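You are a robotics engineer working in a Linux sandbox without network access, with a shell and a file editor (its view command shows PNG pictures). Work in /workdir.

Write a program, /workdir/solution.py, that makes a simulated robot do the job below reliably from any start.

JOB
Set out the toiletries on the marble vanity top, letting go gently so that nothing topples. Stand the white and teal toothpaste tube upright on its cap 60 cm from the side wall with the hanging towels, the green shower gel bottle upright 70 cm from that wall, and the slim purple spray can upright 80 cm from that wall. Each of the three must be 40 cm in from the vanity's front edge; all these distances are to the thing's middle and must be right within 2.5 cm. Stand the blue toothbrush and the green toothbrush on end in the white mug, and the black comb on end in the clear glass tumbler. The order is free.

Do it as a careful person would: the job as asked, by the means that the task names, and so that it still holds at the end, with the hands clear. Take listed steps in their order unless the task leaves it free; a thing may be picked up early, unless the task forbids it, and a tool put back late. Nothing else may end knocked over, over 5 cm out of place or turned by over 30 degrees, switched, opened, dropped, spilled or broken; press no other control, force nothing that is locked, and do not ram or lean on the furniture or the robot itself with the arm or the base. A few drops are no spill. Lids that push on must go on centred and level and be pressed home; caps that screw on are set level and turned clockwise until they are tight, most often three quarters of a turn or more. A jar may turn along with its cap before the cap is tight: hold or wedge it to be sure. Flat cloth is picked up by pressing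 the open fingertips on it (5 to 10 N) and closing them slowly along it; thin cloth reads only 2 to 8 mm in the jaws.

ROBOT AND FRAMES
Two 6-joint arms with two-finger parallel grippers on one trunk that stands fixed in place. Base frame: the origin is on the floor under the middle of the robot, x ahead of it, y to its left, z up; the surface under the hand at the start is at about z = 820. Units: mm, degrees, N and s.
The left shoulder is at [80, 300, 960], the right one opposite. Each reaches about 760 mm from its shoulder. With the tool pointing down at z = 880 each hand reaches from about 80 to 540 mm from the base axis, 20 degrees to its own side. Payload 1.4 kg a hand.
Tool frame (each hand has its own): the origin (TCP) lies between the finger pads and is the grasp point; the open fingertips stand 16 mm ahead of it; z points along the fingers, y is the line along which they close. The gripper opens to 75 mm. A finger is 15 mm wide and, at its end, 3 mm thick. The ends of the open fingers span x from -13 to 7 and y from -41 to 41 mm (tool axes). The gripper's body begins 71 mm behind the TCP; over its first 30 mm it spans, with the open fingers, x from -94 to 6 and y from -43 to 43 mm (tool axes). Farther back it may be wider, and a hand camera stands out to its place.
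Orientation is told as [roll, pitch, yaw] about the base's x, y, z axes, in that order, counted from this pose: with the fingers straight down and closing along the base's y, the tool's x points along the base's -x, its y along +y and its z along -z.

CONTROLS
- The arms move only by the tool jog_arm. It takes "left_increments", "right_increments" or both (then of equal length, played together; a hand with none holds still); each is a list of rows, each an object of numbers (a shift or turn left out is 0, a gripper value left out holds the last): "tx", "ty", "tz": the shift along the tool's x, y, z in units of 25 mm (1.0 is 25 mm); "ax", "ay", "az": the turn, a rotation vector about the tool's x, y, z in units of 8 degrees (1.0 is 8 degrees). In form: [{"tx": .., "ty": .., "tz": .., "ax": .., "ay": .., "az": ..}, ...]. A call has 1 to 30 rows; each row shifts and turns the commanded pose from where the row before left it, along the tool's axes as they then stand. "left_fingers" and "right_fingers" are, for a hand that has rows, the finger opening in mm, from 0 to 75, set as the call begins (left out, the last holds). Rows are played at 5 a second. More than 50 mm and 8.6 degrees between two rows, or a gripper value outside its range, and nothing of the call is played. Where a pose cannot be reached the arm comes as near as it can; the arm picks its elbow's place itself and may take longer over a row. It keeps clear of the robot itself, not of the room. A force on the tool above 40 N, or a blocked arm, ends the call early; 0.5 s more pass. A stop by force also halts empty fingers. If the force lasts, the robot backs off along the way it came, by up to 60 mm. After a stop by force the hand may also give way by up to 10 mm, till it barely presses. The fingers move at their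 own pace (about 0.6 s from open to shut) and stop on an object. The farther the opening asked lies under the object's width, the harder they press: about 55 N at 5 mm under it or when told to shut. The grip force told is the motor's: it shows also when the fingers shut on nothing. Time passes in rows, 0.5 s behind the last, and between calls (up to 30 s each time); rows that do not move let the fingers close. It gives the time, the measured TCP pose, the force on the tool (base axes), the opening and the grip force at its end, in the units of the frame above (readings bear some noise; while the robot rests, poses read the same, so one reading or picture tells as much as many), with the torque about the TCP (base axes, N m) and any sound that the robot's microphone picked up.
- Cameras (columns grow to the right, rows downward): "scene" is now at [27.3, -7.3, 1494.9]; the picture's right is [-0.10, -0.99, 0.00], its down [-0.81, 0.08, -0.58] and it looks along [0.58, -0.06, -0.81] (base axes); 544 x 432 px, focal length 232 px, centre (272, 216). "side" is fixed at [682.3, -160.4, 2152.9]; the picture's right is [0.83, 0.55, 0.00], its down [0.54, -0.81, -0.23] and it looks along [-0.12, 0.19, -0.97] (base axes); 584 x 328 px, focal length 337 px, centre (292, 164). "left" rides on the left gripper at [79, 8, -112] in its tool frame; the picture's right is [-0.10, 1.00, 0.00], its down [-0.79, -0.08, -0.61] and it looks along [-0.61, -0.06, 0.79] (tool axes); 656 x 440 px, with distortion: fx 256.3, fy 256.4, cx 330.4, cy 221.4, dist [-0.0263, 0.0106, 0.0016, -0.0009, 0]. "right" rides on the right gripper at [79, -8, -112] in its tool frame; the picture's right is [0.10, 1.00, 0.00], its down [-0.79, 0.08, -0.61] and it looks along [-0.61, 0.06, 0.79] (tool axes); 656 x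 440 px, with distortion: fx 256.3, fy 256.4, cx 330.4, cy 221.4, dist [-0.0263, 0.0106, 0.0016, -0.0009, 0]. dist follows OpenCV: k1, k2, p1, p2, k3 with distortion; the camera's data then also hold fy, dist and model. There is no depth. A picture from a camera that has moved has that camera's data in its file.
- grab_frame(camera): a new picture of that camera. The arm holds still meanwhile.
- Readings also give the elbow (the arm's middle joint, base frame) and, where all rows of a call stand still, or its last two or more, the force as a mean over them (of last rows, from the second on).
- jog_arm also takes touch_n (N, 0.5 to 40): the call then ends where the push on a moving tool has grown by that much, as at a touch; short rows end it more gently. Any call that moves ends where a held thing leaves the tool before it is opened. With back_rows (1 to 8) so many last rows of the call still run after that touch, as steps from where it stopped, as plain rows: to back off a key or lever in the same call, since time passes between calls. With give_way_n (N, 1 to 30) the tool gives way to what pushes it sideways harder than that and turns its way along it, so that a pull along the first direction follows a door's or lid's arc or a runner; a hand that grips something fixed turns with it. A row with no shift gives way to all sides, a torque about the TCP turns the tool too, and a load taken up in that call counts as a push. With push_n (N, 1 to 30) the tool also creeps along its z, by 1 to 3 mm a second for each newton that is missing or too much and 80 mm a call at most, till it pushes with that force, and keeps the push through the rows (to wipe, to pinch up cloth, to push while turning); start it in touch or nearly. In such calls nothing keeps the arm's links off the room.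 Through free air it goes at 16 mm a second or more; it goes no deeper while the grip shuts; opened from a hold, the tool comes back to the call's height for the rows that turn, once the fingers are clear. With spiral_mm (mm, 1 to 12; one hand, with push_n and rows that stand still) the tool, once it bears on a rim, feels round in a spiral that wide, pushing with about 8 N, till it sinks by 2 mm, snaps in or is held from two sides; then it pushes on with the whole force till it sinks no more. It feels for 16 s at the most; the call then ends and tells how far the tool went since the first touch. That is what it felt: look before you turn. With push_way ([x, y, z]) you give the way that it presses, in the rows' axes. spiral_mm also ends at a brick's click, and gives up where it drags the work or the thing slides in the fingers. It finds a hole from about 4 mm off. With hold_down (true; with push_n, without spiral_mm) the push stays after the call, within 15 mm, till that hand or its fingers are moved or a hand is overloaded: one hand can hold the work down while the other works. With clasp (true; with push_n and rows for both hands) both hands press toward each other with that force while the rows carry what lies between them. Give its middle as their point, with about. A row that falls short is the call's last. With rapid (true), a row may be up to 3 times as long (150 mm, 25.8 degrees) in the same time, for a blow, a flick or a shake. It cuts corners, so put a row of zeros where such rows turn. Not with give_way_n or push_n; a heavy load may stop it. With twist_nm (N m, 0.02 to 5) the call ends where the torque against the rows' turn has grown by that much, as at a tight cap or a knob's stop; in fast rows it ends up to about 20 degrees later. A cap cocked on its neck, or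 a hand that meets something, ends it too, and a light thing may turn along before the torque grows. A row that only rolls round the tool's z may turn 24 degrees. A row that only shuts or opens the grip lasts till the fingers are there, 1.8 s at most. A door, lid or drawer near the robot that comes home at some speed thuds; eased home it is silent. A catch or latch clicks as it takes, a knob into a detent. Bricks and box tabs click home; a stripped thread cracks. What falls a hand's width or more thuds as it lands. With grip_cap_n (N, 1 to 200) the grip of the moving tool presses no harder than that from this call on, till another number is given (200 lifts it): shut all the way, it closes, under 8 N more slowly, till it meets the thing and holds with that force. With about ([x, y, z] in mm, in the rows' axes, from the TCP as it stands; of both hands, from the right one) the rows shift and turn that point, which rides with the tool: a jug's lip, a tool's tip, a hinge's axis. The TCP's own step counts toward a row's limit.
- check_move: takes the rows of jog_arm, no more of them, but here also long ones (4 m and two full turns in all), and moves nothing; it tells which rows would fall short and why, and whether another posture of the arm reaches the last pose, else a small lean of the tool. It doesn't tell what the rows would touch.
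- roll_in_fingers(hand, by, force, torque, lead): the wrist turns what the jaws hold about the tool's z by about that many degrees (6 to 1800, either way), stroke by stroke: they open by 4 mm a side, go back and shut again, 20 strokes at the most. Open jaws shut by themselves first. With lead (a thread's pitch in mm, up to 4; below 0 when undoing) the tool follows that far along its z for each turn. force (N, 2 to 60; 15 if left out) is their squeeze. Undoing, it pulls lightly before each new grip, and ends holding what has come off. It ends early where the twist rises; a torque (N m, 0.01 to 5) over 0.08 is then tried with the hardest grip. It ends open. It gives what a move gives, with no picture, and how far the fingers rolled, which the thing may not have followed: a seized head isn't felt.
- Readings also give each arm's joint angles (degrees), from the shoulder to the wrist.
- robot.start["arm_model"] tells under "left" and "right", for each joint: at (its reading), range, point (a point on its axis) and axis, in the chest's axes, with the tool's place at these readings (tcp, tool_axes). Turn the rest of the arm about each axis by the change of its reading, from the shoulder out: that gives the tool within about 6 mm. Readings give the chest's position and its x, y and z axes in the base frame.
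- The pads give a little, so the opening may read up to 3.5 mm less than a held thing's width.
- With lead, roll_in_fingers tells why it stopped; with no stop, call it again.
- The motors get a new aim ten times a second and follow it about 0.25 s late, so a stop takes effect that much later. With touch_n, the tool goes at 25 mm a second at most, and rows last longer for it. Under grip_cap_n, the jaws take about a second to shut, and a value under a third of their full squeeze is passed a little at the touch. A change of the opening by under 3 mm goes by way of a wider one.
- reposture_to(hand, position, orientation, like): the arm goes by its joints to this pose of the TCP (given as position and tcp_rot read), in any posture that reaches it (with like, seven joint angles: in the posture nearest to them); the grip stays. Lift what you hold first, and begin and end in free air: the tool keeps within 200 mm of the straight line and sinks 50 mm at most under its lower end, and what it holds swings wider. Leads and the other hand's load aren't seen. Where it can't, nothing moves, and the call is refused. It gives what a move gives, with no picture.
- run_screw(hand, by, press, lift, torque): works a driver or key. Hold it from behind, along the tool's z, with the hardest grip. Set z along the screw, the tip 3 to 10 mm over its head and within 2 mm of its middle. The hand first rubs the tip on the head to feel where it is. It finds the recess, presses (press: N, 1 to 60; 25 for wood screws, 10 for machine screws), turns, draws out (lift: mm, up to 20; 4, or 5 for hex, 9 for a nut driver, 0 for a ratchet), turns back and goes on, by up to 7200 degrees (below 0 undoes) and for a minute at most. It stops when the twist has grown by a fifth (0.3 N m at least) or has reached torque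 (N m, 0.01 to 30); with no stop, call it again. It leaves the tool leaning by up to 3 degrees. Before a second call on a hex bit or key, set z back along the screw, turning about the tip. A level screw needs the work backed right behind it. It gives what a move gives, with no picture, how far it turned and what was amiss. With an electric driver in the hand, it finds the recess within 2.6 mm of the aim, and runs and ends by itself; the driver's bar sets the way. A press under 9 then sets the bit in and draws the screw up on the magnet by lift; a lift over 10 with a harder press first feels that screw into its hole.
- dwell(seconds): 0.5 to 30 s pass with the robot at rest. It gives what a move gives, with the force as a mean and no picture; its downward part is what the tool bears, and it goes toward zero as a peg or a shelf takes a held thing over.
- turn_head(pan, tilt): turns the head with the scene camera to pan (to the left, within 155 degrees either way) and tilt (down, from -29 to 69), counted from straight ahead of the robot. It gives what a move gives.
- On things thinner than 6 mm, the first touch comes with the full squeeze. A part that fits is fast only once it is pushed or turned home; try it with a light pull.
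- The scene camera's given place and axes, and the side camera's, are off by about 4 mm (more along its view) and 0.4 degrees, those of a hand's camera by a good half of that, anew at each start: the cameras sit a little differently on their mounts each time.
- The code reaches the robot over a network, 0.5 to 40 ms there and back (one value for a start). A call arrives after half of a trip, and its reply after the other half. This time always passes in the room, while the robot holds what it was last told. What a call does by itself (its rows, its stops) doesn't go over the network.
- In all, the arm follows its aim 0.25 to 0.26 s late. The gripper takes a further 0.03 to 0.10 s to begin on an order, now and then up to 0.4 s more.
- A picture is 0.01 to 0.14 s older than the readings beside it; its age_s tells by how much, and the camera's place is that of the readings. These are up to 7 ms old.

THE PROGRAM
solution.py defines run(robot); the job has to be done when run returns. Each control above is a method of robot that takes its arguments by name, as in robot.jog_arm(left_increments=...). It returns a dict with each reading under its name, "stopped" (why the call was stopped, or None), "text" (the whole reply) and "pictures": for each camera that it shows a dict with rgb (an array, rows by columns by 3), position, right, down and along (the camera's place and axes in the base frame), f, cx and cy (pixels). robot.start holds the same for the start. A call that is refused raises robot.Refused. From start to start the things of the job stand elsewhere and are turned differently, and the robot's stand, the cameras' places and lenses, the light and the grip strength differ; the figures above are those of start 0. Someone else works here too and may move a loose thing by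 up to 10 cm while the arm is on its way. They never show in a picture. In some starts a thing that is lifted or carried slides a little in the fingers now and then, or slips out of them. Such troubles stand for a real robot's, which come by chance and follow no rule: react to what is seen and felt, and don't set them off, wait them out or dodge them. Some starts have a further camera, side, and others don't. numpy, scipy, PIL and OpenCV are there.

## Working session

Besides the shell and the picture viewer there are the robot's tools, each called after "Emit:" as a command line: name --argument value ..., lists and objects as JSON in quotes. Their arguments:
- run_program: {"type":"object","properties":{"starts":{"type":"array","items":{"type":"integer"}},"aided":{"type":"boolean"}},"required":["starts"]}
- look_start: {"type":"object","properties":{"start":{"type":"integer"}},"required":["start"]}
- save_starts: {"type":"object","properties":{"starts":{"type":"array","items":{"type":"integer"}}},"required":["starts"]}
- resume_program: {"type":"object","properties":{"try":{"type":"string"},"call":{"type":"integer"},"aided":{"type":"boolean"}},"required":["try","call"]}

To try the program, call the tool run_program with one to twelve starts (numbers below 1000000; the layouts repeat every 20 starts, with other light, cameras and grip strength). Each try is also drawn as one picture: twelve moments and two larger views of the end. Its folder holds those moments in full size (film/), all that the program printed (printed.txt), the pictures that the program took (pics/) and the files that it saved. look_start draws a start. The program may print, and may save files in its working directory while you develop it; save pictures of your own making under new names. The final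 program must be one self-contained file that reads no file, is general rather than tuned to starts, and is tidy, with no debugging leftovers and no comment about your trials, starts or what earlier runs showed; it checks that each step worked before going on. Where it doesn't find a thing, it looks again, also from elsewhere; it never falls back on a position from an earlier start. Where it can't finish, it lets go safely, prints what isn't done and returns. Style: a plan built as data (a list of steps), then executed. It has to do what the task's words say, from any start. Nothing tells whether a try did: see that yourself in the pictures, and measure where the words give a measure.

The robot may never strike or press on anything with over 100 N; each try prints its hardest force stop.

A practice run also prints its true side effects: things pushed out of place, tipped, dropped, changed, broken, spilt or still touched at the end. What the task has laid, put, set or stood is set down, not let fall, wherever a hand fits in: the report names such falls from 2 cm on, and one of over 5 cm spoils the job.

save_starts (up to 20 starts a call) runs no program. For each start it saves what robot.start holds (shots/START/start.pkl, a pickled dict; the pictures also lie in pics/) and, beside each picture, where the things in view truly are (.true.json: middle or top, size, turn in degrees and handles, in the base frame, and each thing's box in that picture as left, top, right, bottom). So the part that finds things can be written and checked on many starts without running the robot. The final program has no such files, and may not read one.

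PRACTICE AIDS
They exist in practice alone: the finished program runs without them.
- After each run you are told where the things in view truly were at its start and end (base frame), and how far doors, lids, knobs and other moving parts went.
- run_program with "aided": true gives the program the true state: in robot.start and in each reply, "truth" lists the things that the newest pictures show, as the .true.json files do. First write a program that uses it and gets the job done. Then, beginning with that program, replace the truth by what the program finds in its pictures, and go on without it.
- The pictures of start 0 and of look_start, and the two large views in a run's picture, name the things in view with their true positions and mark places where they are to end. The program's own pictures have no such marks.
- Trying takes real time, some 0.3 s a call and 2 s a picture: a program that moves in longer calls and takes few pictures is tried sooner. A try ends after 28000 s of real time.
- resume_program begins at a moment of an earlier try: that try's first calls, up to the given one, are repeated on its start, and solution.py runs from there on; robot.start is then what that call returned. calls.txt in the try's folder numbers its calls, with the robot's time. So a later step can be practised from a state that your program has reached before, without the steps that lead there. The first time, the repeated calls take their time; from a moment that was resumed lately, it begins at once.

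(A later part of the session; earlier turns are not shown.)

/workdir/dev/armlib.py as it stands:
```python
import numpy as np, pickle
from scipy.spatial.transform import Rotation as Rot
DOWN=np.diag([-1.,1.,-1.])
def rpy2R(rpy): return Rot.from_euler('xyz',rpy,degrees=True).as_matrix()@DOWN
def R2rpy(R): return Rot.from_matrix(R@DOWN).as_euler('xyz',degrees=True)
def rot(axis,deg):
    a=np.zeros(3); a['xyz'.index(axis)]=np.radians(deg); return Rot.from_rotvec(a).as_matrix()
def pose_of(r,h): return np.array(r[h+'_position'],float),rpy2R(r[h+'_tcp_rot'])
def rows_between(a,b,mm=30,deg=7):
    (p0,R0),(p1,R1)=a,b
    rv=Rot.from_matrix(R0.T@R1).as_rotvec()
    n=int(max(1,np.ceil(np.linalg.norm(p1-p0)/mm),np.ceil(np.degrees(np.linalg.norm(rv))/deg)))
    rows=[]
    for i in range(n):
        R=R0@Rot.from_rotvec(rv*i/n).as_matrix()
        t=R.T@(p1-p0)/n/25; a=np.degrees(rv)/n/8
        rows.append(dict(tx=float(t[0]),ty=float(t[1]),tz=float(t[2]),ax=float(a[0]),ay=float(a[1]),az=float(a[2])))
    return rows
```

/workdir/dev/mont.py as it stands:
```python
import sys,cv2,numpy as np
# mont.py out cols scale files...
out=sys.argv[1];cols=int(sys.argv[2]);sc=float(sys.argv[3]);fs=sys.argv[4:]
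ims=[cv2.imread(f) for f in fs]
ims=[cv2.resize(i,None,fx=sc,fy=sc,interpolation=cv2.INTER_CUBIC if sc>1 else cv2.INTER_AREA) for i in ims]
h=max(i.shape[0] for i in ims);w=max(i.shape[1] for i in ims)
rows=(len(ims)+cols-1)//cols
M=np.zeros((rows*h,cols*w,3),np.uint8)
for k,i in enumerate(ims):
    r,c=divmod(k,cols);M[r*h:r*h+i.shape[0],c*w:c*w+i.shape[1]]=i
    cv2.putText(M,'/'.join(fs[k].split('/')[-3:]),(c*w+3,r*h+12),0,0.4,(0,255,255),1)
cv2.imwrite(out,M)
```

Emit:
run_program --starts '[0,4,12]' --aided true

```text
start 0: the program ran to its end; ended at 92 s after 104 calls; force stops 0; side effects: none; picture: runs/003_start0/film.png
truly, at the start (base frame, mm): shower gel bottle middle [736.0, 210.0, 908.0], turned 0.0 degrees; vanity top top [880.0, 480.0, 820.0], turned -90.0 degrees; hair spray can middle [620.0, 66.0, 897.0], turned 64.0 degrees; toothpaste tube middle [597.0, 241.0, 902.0], turned 164.0 degrees; toothbrush middle [520.0, 23.0, 828.0], turned -90.0 degrees; mug middle [616.0, -53.0, 867.0], turned 30.0 degrees; toothbrush middle [450.0, 23.0, 828.0], turned -90.0 degrees; comb middle [445.0, -203.0, 822.0], turned 66.0 degrees; tumbler middle [577.0, -358.0, 866.0], turned -27.0 degrees; right vanity drawer middle [516.0, -278.0, 732.0], slid to 0.0 (shut 0.0, open 300.0); middle vanity drawer middle [517.0, 260.0, 733.0], slid to 0.0 (shut 0.0, open 300.0); lid middle [620.0, 66.0, 964.0], turned 64.0 degrees; nail brush middle [700.0, 453.0, 837.0], turned -90.0 degrees; shower gel bottle flip lid middle [736.0, 210.0, 1000.0], turned to -0.0 degrees (shut 0.0, open 150.0); door lever middle [125.0, -619.0, 972.0], turned to -0.0 degrees (shut 0.0, open 35.0)
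truly, at the end (base frame, mm): shower gel bottle middle [736.0, 210.0, 908.0], turned 0.0 degrees; vanity top top [880.0, 480.0, 820.0], turned -90.0 degrees; hair spray can middle [620.0, 66.0, 897.0], turned 64.0 degrees; toothpaste tube middle [597.0, 241.0, 902.0], turned 164.0 degrees; toothbrush middle [520.0, 23.0, 828.0], turned -90.0 degrees; mug middle [616.0, -53.0, 867.0], turned 30.0 degrees; toothbrush middle [450.0, 23.0, 828.0], turned -90.0 degrees; comb middle [445.0, -203.0, 822.0], turned 66.0 degrees; tumbler middle [577.0, -358.0, 866.0], turned -27.0 degrees; latch bolt middle [210.0, -619.0, 972.0], slid to -0.0 (shut 0.0, open 14.0); door lever middle [125.0, -619.0, 972.0], turned to -0.0 degrees (shut 0.0, open 35.0); glass door middle [-151.0, -620.0, 1031.0], turned to 0.0 degrees (shut 0.0, open 84.0)
truly, parts that move: right vanity drawer slides from 0 (shut) to 300 (open) mm: 0 at the start, 0 to 0 on the way, 0 at the end; middle vanity drawer slides from 0 (shut) to 300 (open) mm: 0 at the start, 0 to 0 on the way, 0 at the end; shower gel bottle flip lid turns from 0 (shut) to 150 (open) degrees: -0 at the start, -0 to -0 on the way, -0 at the end; door lever turns from 0 (shut) to 35 (open) degrees: -0 at the start, -0 to -0 on the way, -0 at the end; glass door turns from 0 (shut) to 84 (open) degrees: 0 at the start, 0 to 0 on the way, 0 at the end; light switch turns from -5 (shut) to 5 (open) degrees: 5 at the start, 5 to 5 on the way, 5 at the end; fan switch turns from -5 (shut) to 5 (open) degrees: -5 at the start, -5 to -5 on the way, -5 at the end; tap lever turns from 0 (shut) to 24 (open) degrees: -0 at the start, -0 to -0 on the way, -0 at the end
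t (300, 330, 1050) 0 60 0 [ 3.3 -0.8  0.8] [-8.4, -21.7, 0.0, 108.1, 63.7, 85.7, -7.3]
left (220, 300, 960) 0 85 0 [ 1.4 -1.3  5.1] [0.3, -20.2, 0.0, 123.8, 70.7, 89.9, 0.1]
left (220, 300, 960) 0 60 None ["row 4 (row 4: the arm would meet the robot's body; short by 0.0 mm and 6.0 degrees)"]
left (220, 300, 960) 0 60 0 [-0.2 -0.3  2.6] [-0.1, -37.9, 0.0, 134.2, 61.1, 89.7, -0.4]
left [200, 430, 1050] 30 60 0 [-1.8 -0.4 -3.1] [-47.0, -32.9, 0.0, 114.4, 69.6, 81.8, -14.2]
right (300, -330, 1050) 0 60 0 [-4.3  0.2 -3.6] [-9.1, -22.6, 0.0, 109.3, 64.5, 85.2, -8.0]
right (350, -300, 1080) 0 45 0 [-1.4 -2.1  0.4] [-0.6, -24.2, 0.0, 109.2, 50.3, 89.5, -0.5]
right (450, -300, 1100) 0 45 0 [-3.4 -0.6 -1.9] [-0.2, -2.7, 0.0, 88.9, 48.9, 89.8, -0.3]
right (550, -300, 1120) 0 35 0 [-3.6 -1.1 -0.2] [-0.2, 12.4, 0.0, 73.4, 39.8, 89.9, -0.1]
right (680, -300, 1130) 0 20 0 [-2.  -0.1  2.9] [0.0, 34.1, 0.0, 51.4, 24.7, 89.9, -0.1]
right (760, -300, 1130) 0 5 0 [-1.  -2.1  7.1] [-0.2, 49.9, 0.0, 37.3, 8.0, 89.9, 0.0]
right (600, -300, 1130) 0 5 0 [ 3.5 -1.9 -2.2] [-0.2, 8.3, 0.0, 101.4, -14.1, 89.9, 0.0]
right (480, -300, 1130) 0 10 0 [1.1 0.8 1.4] [0.2, -17.7, 0.0, 120.6, -3.1, 90.2, 0.0]
right (480, -150, 1130) 20 30 0 [ 0.2 -1.5  1. ] [19.4, -1.3, 0.0, 90.4, 30.4, 89.9, -0.2]
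right (450, -50, 1130) 35 40 0 [ 1.6 -3.5  0.1] [31.6, 11.5, 0.0, 69.4, 48.5, 87.8, -1.7]
right (450, -150, 1130) -10 40 0 [-1.9  1.9  0.1] [29.9, 7.5, 0.0, 72.1, 57.6, 118.7, 27.9]
right (450, -300, 1130) 30 40 0 [0.6 1.2 1.1] [-9.0, 1.7, 0.0, 78.1, 57.4, 61.3, -27.4]
right (400, -250, 1080) 0 55 40 [ 3.8 -1.1  0.5] [4.0, -6.1, 0.0, 92.9, 57.9, 91.8, 43.1]
right (400, -250, 1080) 0 55 80 [ 0.7 -0.2 -0.9] [1.5, -11.6, 0.0, 100.8, 56.3, 90.9, 80.6]
right (400, -250, 1080) 0 55 0 [-0.3 -0.2 -1.2] [9.8, -3.8, 0.0, 89.5, 59.6, 95.3, 8.5]
right (400, -250, 1080) 0 55 -40 [ 0.8  0.  -2.6] [15.7, -3.7, 0.0, 90.8, 59.5, 98.6, -26.7]
right (400, -250, 1080) 0 55 -80 [-0.2 -1.  -1.8] [20.1, -7.9, 0.0, 97.8, 57.4, 101.1, -62.9]
right (300, -330, 1050) 0 60 0 [ 3.7 -0.1  2. ] [-8.1, -21.6, 0.0, 107.7, 63.9, 86.4, -7.9]
right (220, -300, 960) 0 85 0 [ 4.2 -2.8  2.9] [-0.9, -19.6, 0.0, 123.9, 70.0, 89.8, -1.0]
right (220, -300, 960) 0 60 None ["row 4 (row 4: the arm would meet the robot's body; short by 0.0 mm and 6.0 degrees)"]
right (220, -300, 960) 0 60 0 [ 0.1 -1.8  0.8] [-0.6, -37.9, 0.0, 134.5, 60.7, 89.9, -0.6]
right [200, -430, 1050] -30 60 0 [ 1.4 -0.7 -3.3] [-46.7, -32.2, 0.0, 114.0, 69.3, 81.5, -15.0]

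start 4: the program ran to its end; ended at 93 s after 104 calls; force stops 0; side effects: none; picture: runs/003_start4/film.png
truly, at the start (base frame, mm): shower gel bottle middle [667.0, 298.0, 908.0], turned 0.0 degrees; vanity top top [830.0, 530.0, 820.0], turned -90.0 degrees; hair spray can middle [552.0, 58.0, 897.0], turned -76.0 degrees; toothpaste tube middle [433.0, 159.0, 902.0], turned -2.0 degrees; toothbrush middle [470.0, 30.0, 828.0], turned -90.0 degrees; mug middle [551.0, -79.0, 867.0], turned -6.0 degrees; toothbrush middle [400.0, 30.0, 828.0], turned -90.0 degrees; comb middle [394.0, -181.0, 822.0], turned -60.0 degrees; tumbler middle [521.0, -274.0, 866.0], turned -13.0 degrees; middle vanity drawer middle [467.0, 310.0, 733.0], slid to 0.0 (shut 0.0, open 300.0); right vanity drawer middle [466.0, -228.0, 732.0], slid to 0.0 (shut 0.0, open 300.0); shower gel bottle flip lid middle [667.0, 298.0, 1000.0], turned to -0.0 degrees (shut 0.0, open 150.0); lid middle [552.0, 58.0, 964.0], turned -76.0 degrees; nail brush middle [650.0, 460.0, 837.0], turned -90.0 degrees; door lever middle [75.0, -569.0, 972.0], turned to -0.0 degrees (shut 0.0, open 35.0)
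truly, at the end (base frame, mm): shower gel bottle middle [667.0, 298.0, 908.0], turned 0.0 degrees; vanity top top [830.0, 530.0, 820.0], turned -90.0 degrees; hair spray can middle [552.0, 58.0, 897.0], turned -76.0 degrees; toothpaste tube middle [433.0, 159.0, 902.0], turned -2.0 degrees; toothbrush middle [470.0, 30.0, 828.0], turned -90.0 degrees; mug middle [551.0, -79.0, 867.0], turned -6.0 degrees; toothbrush middle [400.0, 30.0, 828.0], turned -90.0 degrees; comb middle [394.0, -181.0, 822.0], turned -60.0 degrees; tumbler middle [521.0, -274.0, 866.0], turned -13.0 degrees; latch bolt middle [160.0, -569.0, 972.0], slid to -0.0 (shut 0.0, open 14.0); door lever middle [75.0, -569.0, 972.0], turned to -0.0 degrees (shut 0.0, open 35.0); middle vanity drawer middle [467.0, 310.0, 733.0], slid to 0.0 (shut 0.0, open 300.0); glass door middle [-201.0, -570.0, 1031.0], turned to 0.0 degrees (shut 0.0, open 84.0); right vanity drawer middle [466.0, -228.0, 732.0], slid to 0.0 (shut 0.0, open 300.0)
truly, parts that move: middle vanity drawer slides from 0 (shut) to 300 (open) mm: 0 at the start, 0 to 0 on the way, 0 at the end; right vanity drawer slides from 0 (shut) to 300 (open) mm: 0 at the start, 0 to 0 on the way, 0 at the end; shower gel bottle flip lid turns from 0 (shut) to 150 (open) degrees: -0 at the start, -0 to -0 on the way, -0 at the end; door lever turns from 0 (shut) to 35 (open) degrees: -0 at the start, -0 to -0 on the way, -0 at the end; glass door turns from 0 (shut) to 84 (open) degrees: 0 at the start, 0 to 0 on the way, 0 at the end; light switch turns from -5 (shut) to 5 (open) degrees: 5 at the start, 5 to 5 on the way, 5 at the end; fan switch turns from -5 (shut) to 5 (open) degrees: -5 at the start, -5 to -5 on the way, -5 at the end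; spray trigger turns from 0 (shut) to 24 (open) degrees: -0 at the start, -0 to -0 on the way, -0 at the end
 (300, 330, 1050) 0 60 0 [2.4 0.1 1.4] [-9.0, -22.1, 0.0, 108.2, 63.7, 85.2, -7.4]
left (220, 300, 960) 0 85 0 [3.1 0.2 3. ] [-0.3, -20.0, 0.0, 124.1, 70.0, 89.7, -0.2]
left (220, 300, 960) 0 60 None ["row 4 (row 4: the arm would meet the robot's body; short by 0.0 mm and 6.0 degrees)"]
left (220, 300, 960) 0 60 0 [-1.2 -0.1  1.5] [-0.2, -38.3, 0.0, 134.5, 61.0, 89.7, -0.3]
left [200, 430, 1050] 30 60 0 [ 0.8  2.3 -3. ] [-47.1, -32.6, 0.0, 114.4, 68.7, 81.8, -14.3]
right (300, -330, 1050) 0 60 0 [-4.1 -0.1 -2.8] [-9.0, -22.8, 0.0, 109.3, 64.3, 85.5, -7.4]
right (350, -300, 1080) 0 45 0 [ 0.3 -0.9 -1.6] [-0.5, -23.5, 0.0, 109.0, 50.3, 89.4, -0.3]
right (450, -300, 1100) 0 45 0 [-2.  -1.8 -1.1] [-0.6, -2.7, 0.0, 89.0, 48.4, 89.2, -0.5]
right (550, -300, 1120) 0 35 0 [-2.4 -3.1  1.1] [-0.4, 12.3, 0.0, 73.7, 39.1, 89.7, -0.5]
right (680, -300, 1130) 0 20 0 [-3.1 -2.6 -0.5] [-0.3, 33.5, 0.0, 53.3, 23.5, 89.7, -0.4]
right (760, -300, 1130) 0 5 0 [-2.6 -2.7 -3. ] [-0.3, 48.3, 0.0, 42.2, 5.0, 89.6, -0.2]
right (600, -300, 1130) 0 5 0 [ 1.  -1.2 -6.4] [-0.2, 7.9, 0.0, 102.6, -14.7, 89.8, -0.2]
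right (480, -300, 1130) 0 10 0 [ 2.3 -0.1  0.5] [0.0, -17.5, 0.0, 120.7, -3.5, 90.0, 0.0]
right (480, -150, 1130) 20 30 0 [-1.5 -3.   2.1] [19.2, -1.6, 0.0, 90.3, 30.8, 89.5, 0.0]
right (450, -50, 1130) 35 40 0 [ 0.  -3.1  2.1] [31.7, 11.3, 0.0, 69.1, 48.9, 88.0, -1.5]
right (450, -150, 1130) -10 40 0 [ 0.2  2.5 -4.3] [30.0, 8.2, 0.0, 72.0, 57.6, 119.2, 27.9]
right (450, -300, 1130) 30 40 0 [-1.3 -0.7  0.2] [-9.4, 1.0, 0.0, 79.3, 56.8, 61.1, -27.6]
right (400, -250, 1080) 0 55 40 [ 2.7 -1.1  0.1] [4.2, -6.3, 0.0, 93.2, 57.9, 92.2, 43.3]
right (400, -250, 1080) 0 55 80 [-0.3 -0.1 -2.2] [1.6, -11.7, 0.0, 101.2, 56.2, 91.0, 80.8]
right (400, -250, 1080) 0 55 0 [-1.6 -0.7 -0.6] [9.7, -3.9, 0.0, 89.5, 59.9, 95.1, 8.5]
right (400, -250, 1080) 0 55 -40 [ 0.7 -0.6 -1. ] [15.7, -3.6, 0.0, 90.4, 59.8, 98.6, -26.7]
right (400, -250, 1080) 0 55 -80 [-0.1 -1.1 -2.3] [20.1, -7.8, 0.0, 97.8, 57.4, 101.3, -62.7]
right (300, -330, 1050) 0 60 0 [ 1.9 -1.6  0.2] [-9.0, -22.0, 0.0, 108.4, 63.7, 85.6, -8.3]
right (220, -300, 960) 0 85 0 [ 0.6 -0.2  2.7] [0.0, -20.2, 0.0, 124.3, 70.3, 90.0, -0.2]
right (220, -300, 960) 0 60 None ["row 4 (row 4: the arm would meet the robot's body; short by 0.0 mm and 6.0 degrees)"]
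right (220, -300, 960) 0 60 0 [-1.7 -0.5  1.6] [0.1, -38.2, 0.0, 134.5, 61.2, 90.3, 0.0]
right [200, -430, 1050] -30 60 0 [-1.6  0.6 -2.9] [-47.5, -33.2, 0.0, 114.5, 69.4, 81.0, -15.3]

start 12: the program ran to its end; ended at 90 s after 104 calls; force stops 0; side effects: none; picture: runs/003_start12/film.png
truly, at the start (base frame, mm): shower gel bottle middle [652.0, 340.0, 908.0], turned 0.0 degrees; vanity top top [830.0, 530.0, 820.0], turned -90.0 degrees; hair spray can middle [535.0, 181.0, 897.0], turned 179.0 degrees; toothpaste tube middle [455.0, 313.0, 902.0], turned -49.0 degrees; toothbrush middle [470.0, 125.0, 828.0], turned -90.0 degrees; mug middle [552.0, 0.0, 867.0], turned 78.0 degrees; toothbrush middle [400.0, 125.0, 828.0], turned -90.0 degrees; comb middle [397.0, -134.0, 822.0], turned 80.0 degrees; tumbler middle [533.0, -267.0, 866.0], turned -94.0 degrees; right vanity drawer middle [466.0, -228.0, 732.0], slid to 0.0 (shut 0.0, open 300.0); middle vanity drawer middle [467.0, 310.0, 733.0], slid to 0.0 (shut 0.0, open 300.0); lid middle [535.0, 181.0, 964.0], turned 179.0 degrees; shower gel bottle flip lid middle [652.0, 340.0, 1000.0], turned to -0.0 degrees (shut 0.0, open 150.0); door lever middle [75.0, -569.0, 972.0], turned to -0.0 degrees (shut 0.0, open 35.0); nail brush middle [650.0, 555.0, 837.0], turned -90.0 degrees
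truly, at the end (base frame, mm): shower gel bottle middle [652.0, 340.0, 908.0], turned 0.0 degrees; vanity top top [830.0, 530.0, 820.0], turned -90.0 degrees; hair spray can middle [535.0, 181.0, 897.0], turned 179.0 degrees; toothpaste tube middle [455.0, 313.0, 902.0], turned -49.0 degrees; toothbrush middle [470.0, 125.0, 828.0], turned -90.0 degrees; mug middle [552.0, 0.0, 867.0], turned 78.0 degrees; toothbrush middle [400.0, 125.0, 828.0], turned -90.0 degrees; comb middle [397.0, -134.0, 822.0], turned 80.0 degrees; tumbler middle [533.0, -267.0, 866.0], turned -94.0 degrees; latch bolt middle [160.0, -569.0, 972.0], slid to -0.0 (shut 0.0, open 14.0); door lever middle [75.0, -569.0, 972.0], turned to -0.0 degrees (shut 0.0, open 35.0); lid middle [535.0, 181.0, 964.0], turned 179.0 degrees; middle vanity drawer middle [467.0, 310.0, 733.0], slid to 0.0 (shut 0.0, open 300.0); glass door middle [-201.0, -570.0, 1031.0], turned to 0.0 degrees (shut 0.0, open 84.0)
truly, parts that move: right vanity drawer slides from 0 (shut) to 300 (open) mm: 0 at the start, 0 to 0 on the way, 0 at the end; middle vanity drawer slides from 0 (shut) to 300 (open) mm: 0 at the start, 0 to 0 on the way, 0 at the end; shower gel bottle flip lid turns from 0 (shut) to 150 (open) degrees: -0 at the start, -0 to -0 on the way, -0 at the end; door lever turns from 0 (shut) to 35 (open) degrees: -0 at the start, -0 to -0 on the way, -0 at the end; glass door turns from 0 (shut) to 84 (open) degrees: 0 at the start, 0 to 0 on the way, 0 at the end; light switch turns from -5 (shut) to 5 (open) degrees: 5 at the start, 5 to 5 on the way, 5 at the end; fan switch turns from -5 (shut) to 5 (open) degrees: -5 at the start, -5 to -5 on the way, -5 at the end; spray trigger turns from 0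 (shut) to 24 (open) degrees: -0 at the start, -0 to -0 on the way, -0 at the end
eft (300, 330, 1050) 0 60 0 [ 1.9 -0.4  0.5] [-8.7, -22.2, 0.0, 108.5, 63.6, 85.4, -7.4]
left (220, 300, 960) 0 85 0 [ 2.9 -1.7  1.4] [0.2, -20.0, 0.0, 124.5, 69.6, 89.6, 0.2]
left (220, 300, 960) 0 60 None ["row 4 (row 4: the arm would meet the robot's body; short by 0.0 mm and 6.0 degrees)"]
left (220, 300, 960) 0 60 0 [ 0.5 -0.9  1.1] [0.1, -38.0, 0.0, 134.6, 60.6, 89.8, 0.1]
left [200, 430, 1050] 30 60 0 [-1.6  1.3 -0.8] [-47.4, -32.2, 0.0, 113.4, 70.1, 81.5, -15.6]
right (300, -330, 1050) 0 60 0 [-4.3 -1.2 -3.5] [-9.6, -22.6, 0.0, 109.3, 64.4, 85.0, -8.1]
right (350, -300, 1080) 0 45 0 [ 0.1 -1.  -0.2] [-0.4, -23.6, 0.0, 108.9, 50.4, 89.4, -0.4]
right (450, -300, 1100) 0 45 0 [-0.7 -0.7 -0.7] [-0.2, -2.3, 0.0, 88.4, 48.7, 89.6, -0.2]
right (550, -300, 1120) 0 35 0 [-4.  -0.4  0. ] [-0.1, 12.3, 0.0, 73.6, 39.7, 89.8, -0.1]
right (680, -300, 1130) 0 20 0 [-0.2  0.   2.8] [-0.1, 34.6, 0.0, 50.9, 24.7, 89.8, -0.1]
right (760, -300, 1130) 0 5 0 [-0.7 -2.5  1.5] [-0.3, 49.4, 0.0, 39.3, 6.5, 89.7, 0.0]
right (600, -300, 1130) 0 5 0 [ 5.5 -1.1 -1.7] [-0.2, 8.6, 0.0, 100.9, -13.9, 89.7, 0.0]
right (480, -300, 1130) 0 10 0 [4.5 0.2 5. ] [-0.1, -17.1, 0.0, 119.8, -3.3, 89.7, 0.0]
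right (480, -150, 1130) 20 30 0 [-2.3 -4.4  0.2] [19.0, -2.1, 0.0, 91.4, 30.1, 89.3, -0.3]
right (450, -50, 1130) 35 40 0 [-1.2  0.2  2.5] [32.2, 11.7, 0.0, 68.6, 49.2, 88.1, -1.3]
right (450, -150, 1130) -10 40 0 [-1.8  0.6 -1.4] [29.7, 7.3, 0.0, 72.7, 57.2, 118.6, 27.7]
right (450, -300, 1130) 30 40 0 [-1.4  1.3 -0.4] [-9.0, 0.6, 0.0, 80.0, 56.0, 61.2, -27.0]
right (400, -250, 1080) 0 55 40 [ 3.7 -0.7  2.4] [4.1, -6.2, 0.0, 92.6, 58.2, 92.0, 43.4]
right (400, -250, 1080) 0 55 80 [ 0.  -1.4 -0.2] [1.3, -11.7, 0.0, 100.8, 56.5, 90.8, 80.8]
right (400, -250, 1080) 0 55 0 [-1.5 -0.4  0.5] [9.8, -4.2, 0.0, 89.7, 59.7, 95.2, 8.6]
right (400, -250, 1080) 0 55 -40 [-0.2 -0.8 -2.4] [15.5, -3.9, 0.0, 90.9, 59.7, 98.2, -26.9]
right (400, -250, 1080) 0 55 -80 [ 1.1 -0.2 -1.2] [19.9, -7.6, 0.0, 97.4, 57.5, 100.8, -63.1]
right (300, -330, 1050) 0 60 0 [ 2.4 -2.2  1.2] [-9.1, -21.9, 0.0, 108.1, 63.8, 85.6, -8.3]
right (220, -300, 960) 0 85 0 [2.1 0.3 2.4] [0.1, -20.3, 0.0, 124.4, 69.9, 89.9, 0.0]
right (220, -300, 960) 0 60 None ["row 4 (row 4: the arm would meet the robot's body; short by 1.0 mm and 6.0 degrees)"]
right (220, -300, 960) 0 60 0 [-1.5 -0.3  0.8] [-0.2, -37.7, 0.0, 134.4, 61.2, 89.8, -0.2]
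right [200, -430, 1050] -30 60 0 [ 3.4  0.1 -1.7] [-45.9, -32.2, 0.0, 113.8, 69.1, 82.1, -13.9]
```

```bash
cd /workdir; ls runs/003_start0 runs/003_start0/pics | head -20; python3 dev/mont.py /tmp/m.png 3 1 $(ls runs/003_start0/pics/*_scene.png | tail -8); python3 dev/mont.py /tmp/m2.png 4 0.62 $(ls runs/003_start0/pics/*_left.png | tail -20)
```

```text
runs/003_start0:
calls.txt
film
film.png
log.pkl
pics
printed.txt
solution.py

runs/003_start0/pics:
000_left.json
000_left.png
000_right.json
000_right.png
000_scene.json
000_scene.png
000_side.json
000_side.png
009_scene.json
009_scene.png
```

View /tmp/m.png

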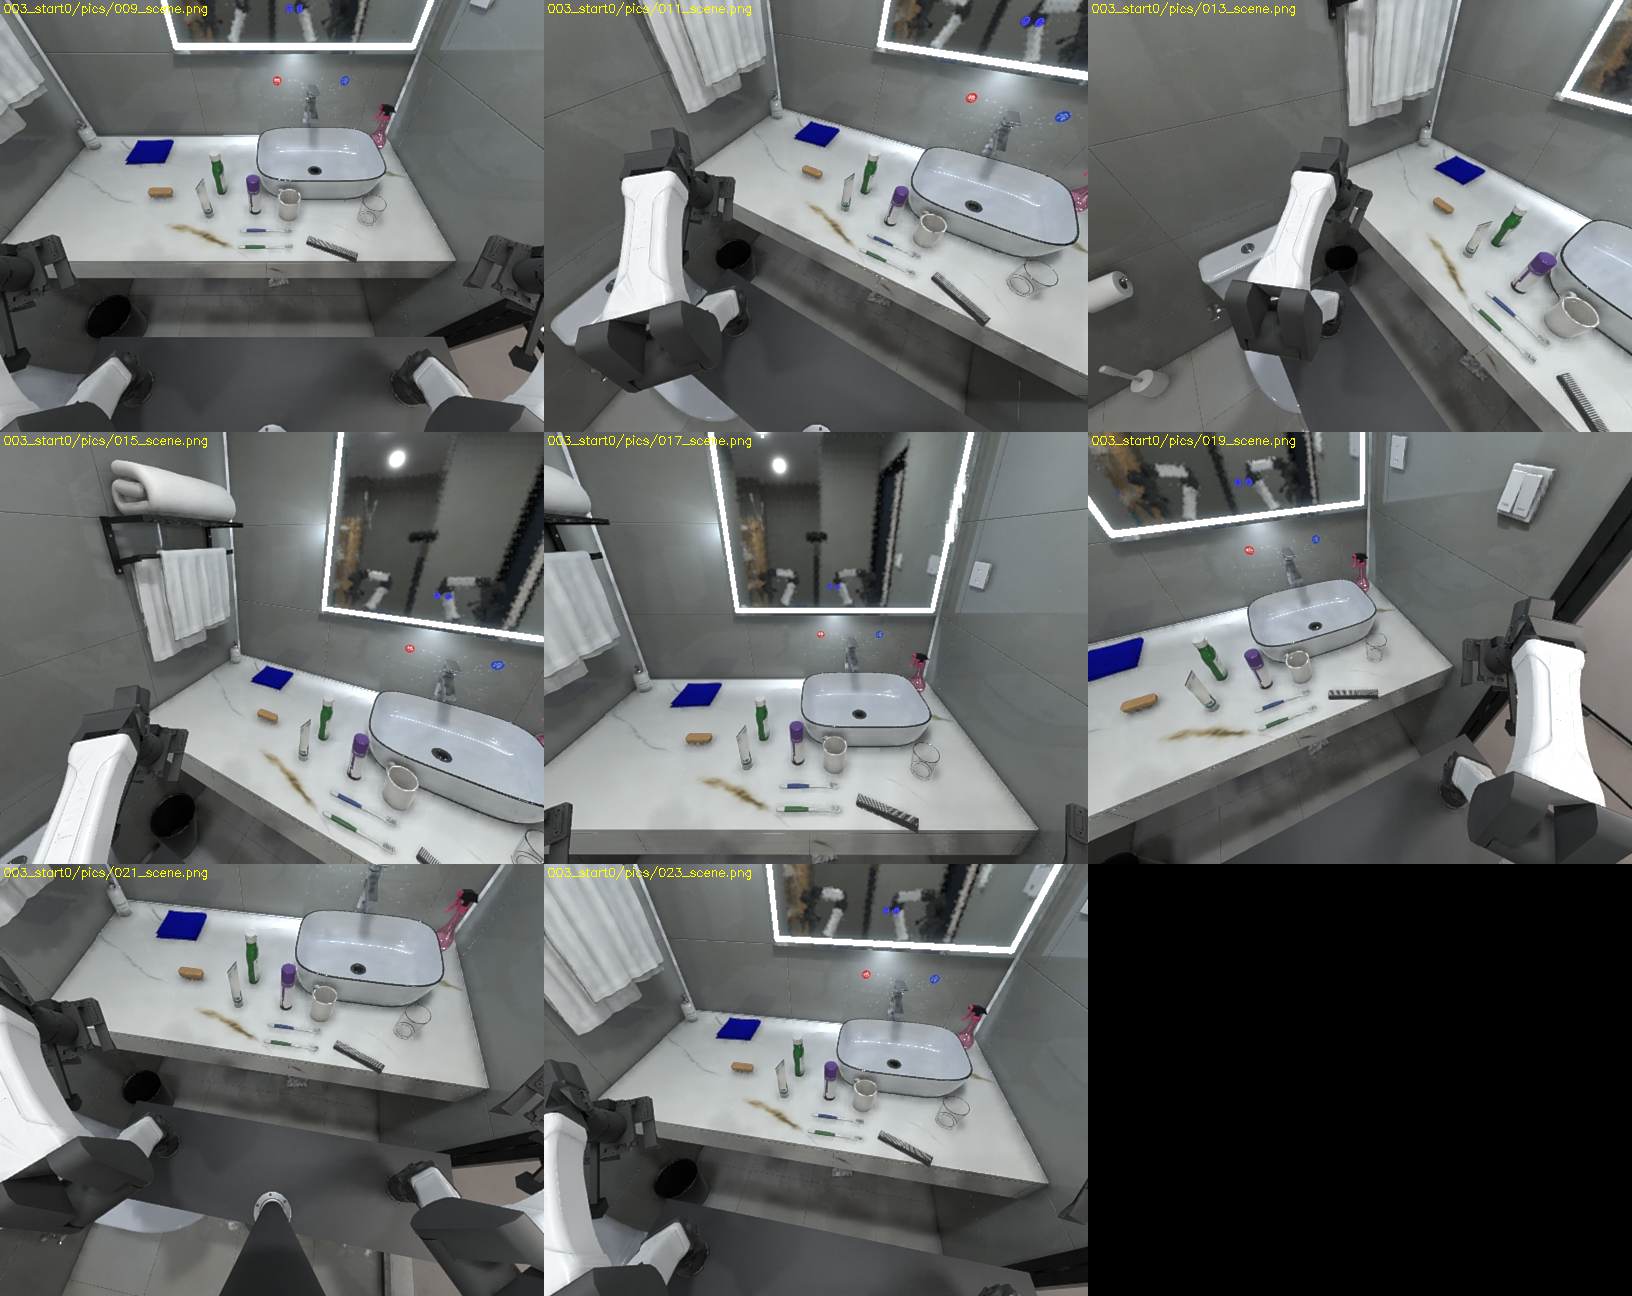

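View /tmp/m2.png

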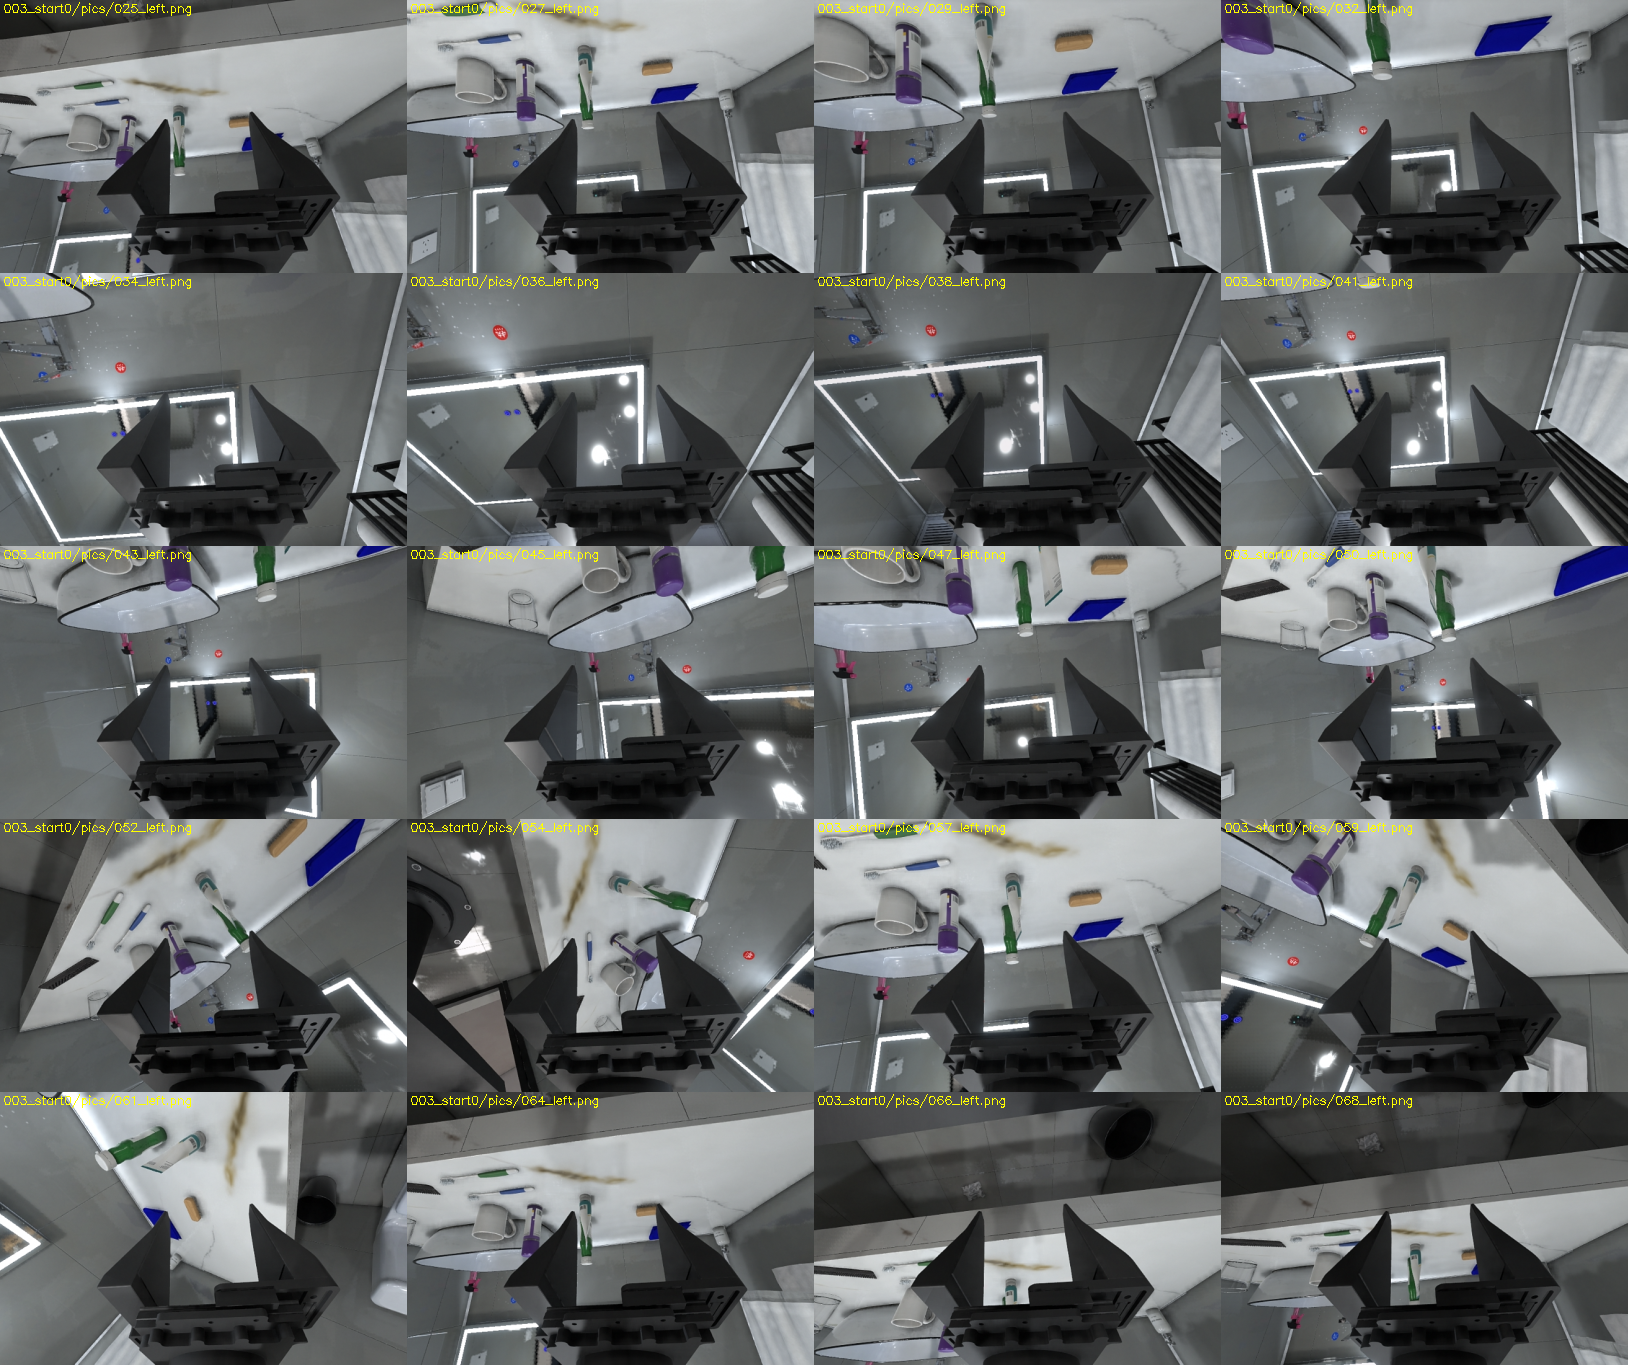

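```bash
cd /workdir; cat > dev/manh.py <<'E'
import numpy as np,cv2,pickle,sys
from scipy.spatial.transform import Rotation as Rot
sys.path.insert(0,'/workdir/dev')
from armlib import *
def camR(p):
    R=np.column_stack([p['right'],p['down'],p['along']]); u,s,vt=np.linalg.svd(R); return u@vt
def K(p): return np.array([[p['f'],0,p['cx']],[0,p.get('fy',p['f']),p['cy']],[0,0,1.]])
def rays(p,uv):
    uv=np.asarray(uv,float).reshape(-1,1,2)
    x=cv2.undistortPoints(uv,K(p),np.asarray(p.get('dist',np.zeros(5)),float)).reshape(-1,2)
    return np.c_[x,np.ones(len(x))]
def segs(p,mask=None,minlen=22):
    g=cv2.cvtColor(p['rgb'],cv2.COLOR_RGB2GRAY)
    L=cv2.createLineSegmentDetector().detect(g)[0].reshape(-1,4)
    ln=np.hypot(L[:,0]-L[:,2],L[:,1]-L[:,3]); k=ln>minlen
    if mask is not None:
        m=((L[:,:2]+L[:,2:])/2).astype(int); k&=~mask[m[:,1].clip(0,439),m[:,0].clip(0,655)]
    L=L[k];ln=ln[k]
    n=np.cross(rays(p,L[:,:2]),rays(p,L[:,2:])); n/=np.linalg.norm(n,axis=1)[:,None]
    return L,ln,n
def manhattan(p,mask=None):
    L,ln,n=segs(p,mask); R0=camR(p); nb=n@R0.T
    w=np.minimum(ln,150)**1.5
    g=np.radians(np.arange(-8,8.1,1.0)); G=np.stack(np.meshgrid(g,g,g),-1).reshape(-1,3)
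    Rs=Rot.from_rotvec(G).as_matrix()
    e=np.abs(np.einsum('gij,nj->gni',Rs,nb)).min(2)
    sc=(np.exp(-(e/0.012)**2)*np.minimum(ln,150)).sum(1); D=Rs[sc.argmax()]
    for s in (0.015,0.01,0.007,0.005,0.005,0.005):
        m=nb@D.T; ax=np.abs(m).argmin(1); r=m[np.arange(len(m)),ax]
        J=np.cross(m,np.eye(3)[ax]); sig=np.maximum(0.001,0.2/ln)
        ww=1/sig**2/(1+(r/(s+sig))**2)**2
        H=J.T@(J*ww[:,None])+np.eye(3)/0.07**2
        D=Rot.from_rotvec(np.linalg.solve(H,-J.T@(ww*r))).as_matrix()@D
    return D,np.degrees(np.sqrt(np.diag(np.linalg.inv(H))))
if __name__=='__main__':
    np.set_printoptions(suppress=True,precision=2,linewidth=200)
    for run in sys.argv[1:]:
        st,log=pickle.load(open(run+'/log.pkl','rb'))
        M={}
        for h in ('left','right'):
            mx=np.percentile([r['pictures'][c]['rgb'].mean(2) for c,r in log if c==h],85,axis=0)
            M[h]=cv2.dilate((mx<85).astype(np.uint8),np.ones((13,13)))>0
        print(run)
        for c,r in log:
            p=r['pictures'][c]; D,sd=manhattan(p,M.get(c))
            rv=Rot.from_matrix(D).as_rotvec(degrees=True)
            if c=='scene': print(c,rv,'cam',camR(p).T@rv,sd)
            else: print(c,np.array(r[c+'_joint angles'])[[0,1,3,4,5,6]].round(0),'base',rv,'tool',pose_of(r,c)[1].T@rv,sd.max().round(2))
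E
python3 dev/manh.py runs/003_start0; python3 dev/manh.py runs/003_start4 | head -29
```

```text
runs/003_start0
scene [-0.01  0.36 -0.03] cam [-0.36  0.03  0.01] [0.04 0.05 0.03]
scene [-0.05  0.01  0.05] cam [-0.03 -0.   -0.06] [0.05 0.08 0.04]
scene [-0.29  0.01 -0.07] cam [-0.24  0.16 -0.06] [0.06 0.08 0.04]
scene [-0.21  0.3  -0.02] cam [-0.36  0.03 -0.02] [0.06 0.06 0.06]
scene [-0.04  0.25  0.01] cam [-0.25  0.01 -0.04] [0.03 0.05 0.04]
scene [ 0.2   0.36 -0.02] cam [-0.41 -0.01  0.04] [0.05 0.05 0.04]
scene [-0.04  0.36 -0.  ] cam [-0.36 -0.02  0.01] [0.08 0.08 0.04]
scene [-0.05  0.25 -0.  ] cam [-0.25  0.01 -0.  ] [0.04 0.05 0.04]
runs/003_start4
scene [ 0.07 -0.01  0.18] cam [ 0.01 -0.17 -0.09] [0.05 0.07 0.04]
scene [-0.05  0.01  0.14] cam [-0.03 -0.06 -0.13] [0.05 0.07 0.04]
scene [-0.17 -0.18  0.03] cam [-0.04  0.15 -0.19] [0.07 0.07 0.05]
scene [-0.21 -0.05 -0.27] cam [-0.06  0.33 -0.07] [0.05 0.07 0.08]
scene [-0.16 -0.02 -0.12] cam [ 0.02  0.17 -0.09] [0.03 0.05 0.09]
scene [-0.03  0.09  0.12] cam [-0.07 -0.04 -0.13] [0.06 0.09 0.05]
scene [-0.05  0.02  0.13] cam [-0.03 -0.01 -0.14] [0.07 0.11 0.05]
scene [-0.16 -0.08  0.1 ] cam [ 0.05  0.05 -0.19] [0.04 0.06 0.04]Traceback (most recent call last):
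  File "/workdir/dev/manh.py", line 48, in <module>
    else: print(c,np.array(r[c+'_joint angles'])[[0,1,3,4,5,6]].round(0),'base',rv,'tool',pose_of(r,c)[1].T@rv,sd.max().round(2))
                           ~^^^^^^^^^^^^^^^^^^^
KeyError: 'left_joint angles'
Traceback (most recent call last):
  File "/workdir/dev/manh.py", line 48, in <module>
    else: print(c,np.array(r[c+'_joint angles'])[[0,1,3,4,5,6]].round(0),'base',rv,'tool',pose_of(r,c)[1].T@rv,sd.max().round(2))
                           ~^^^^^^^^^^^^^^^^^^^
KeyError: 'left_joint angles'
```

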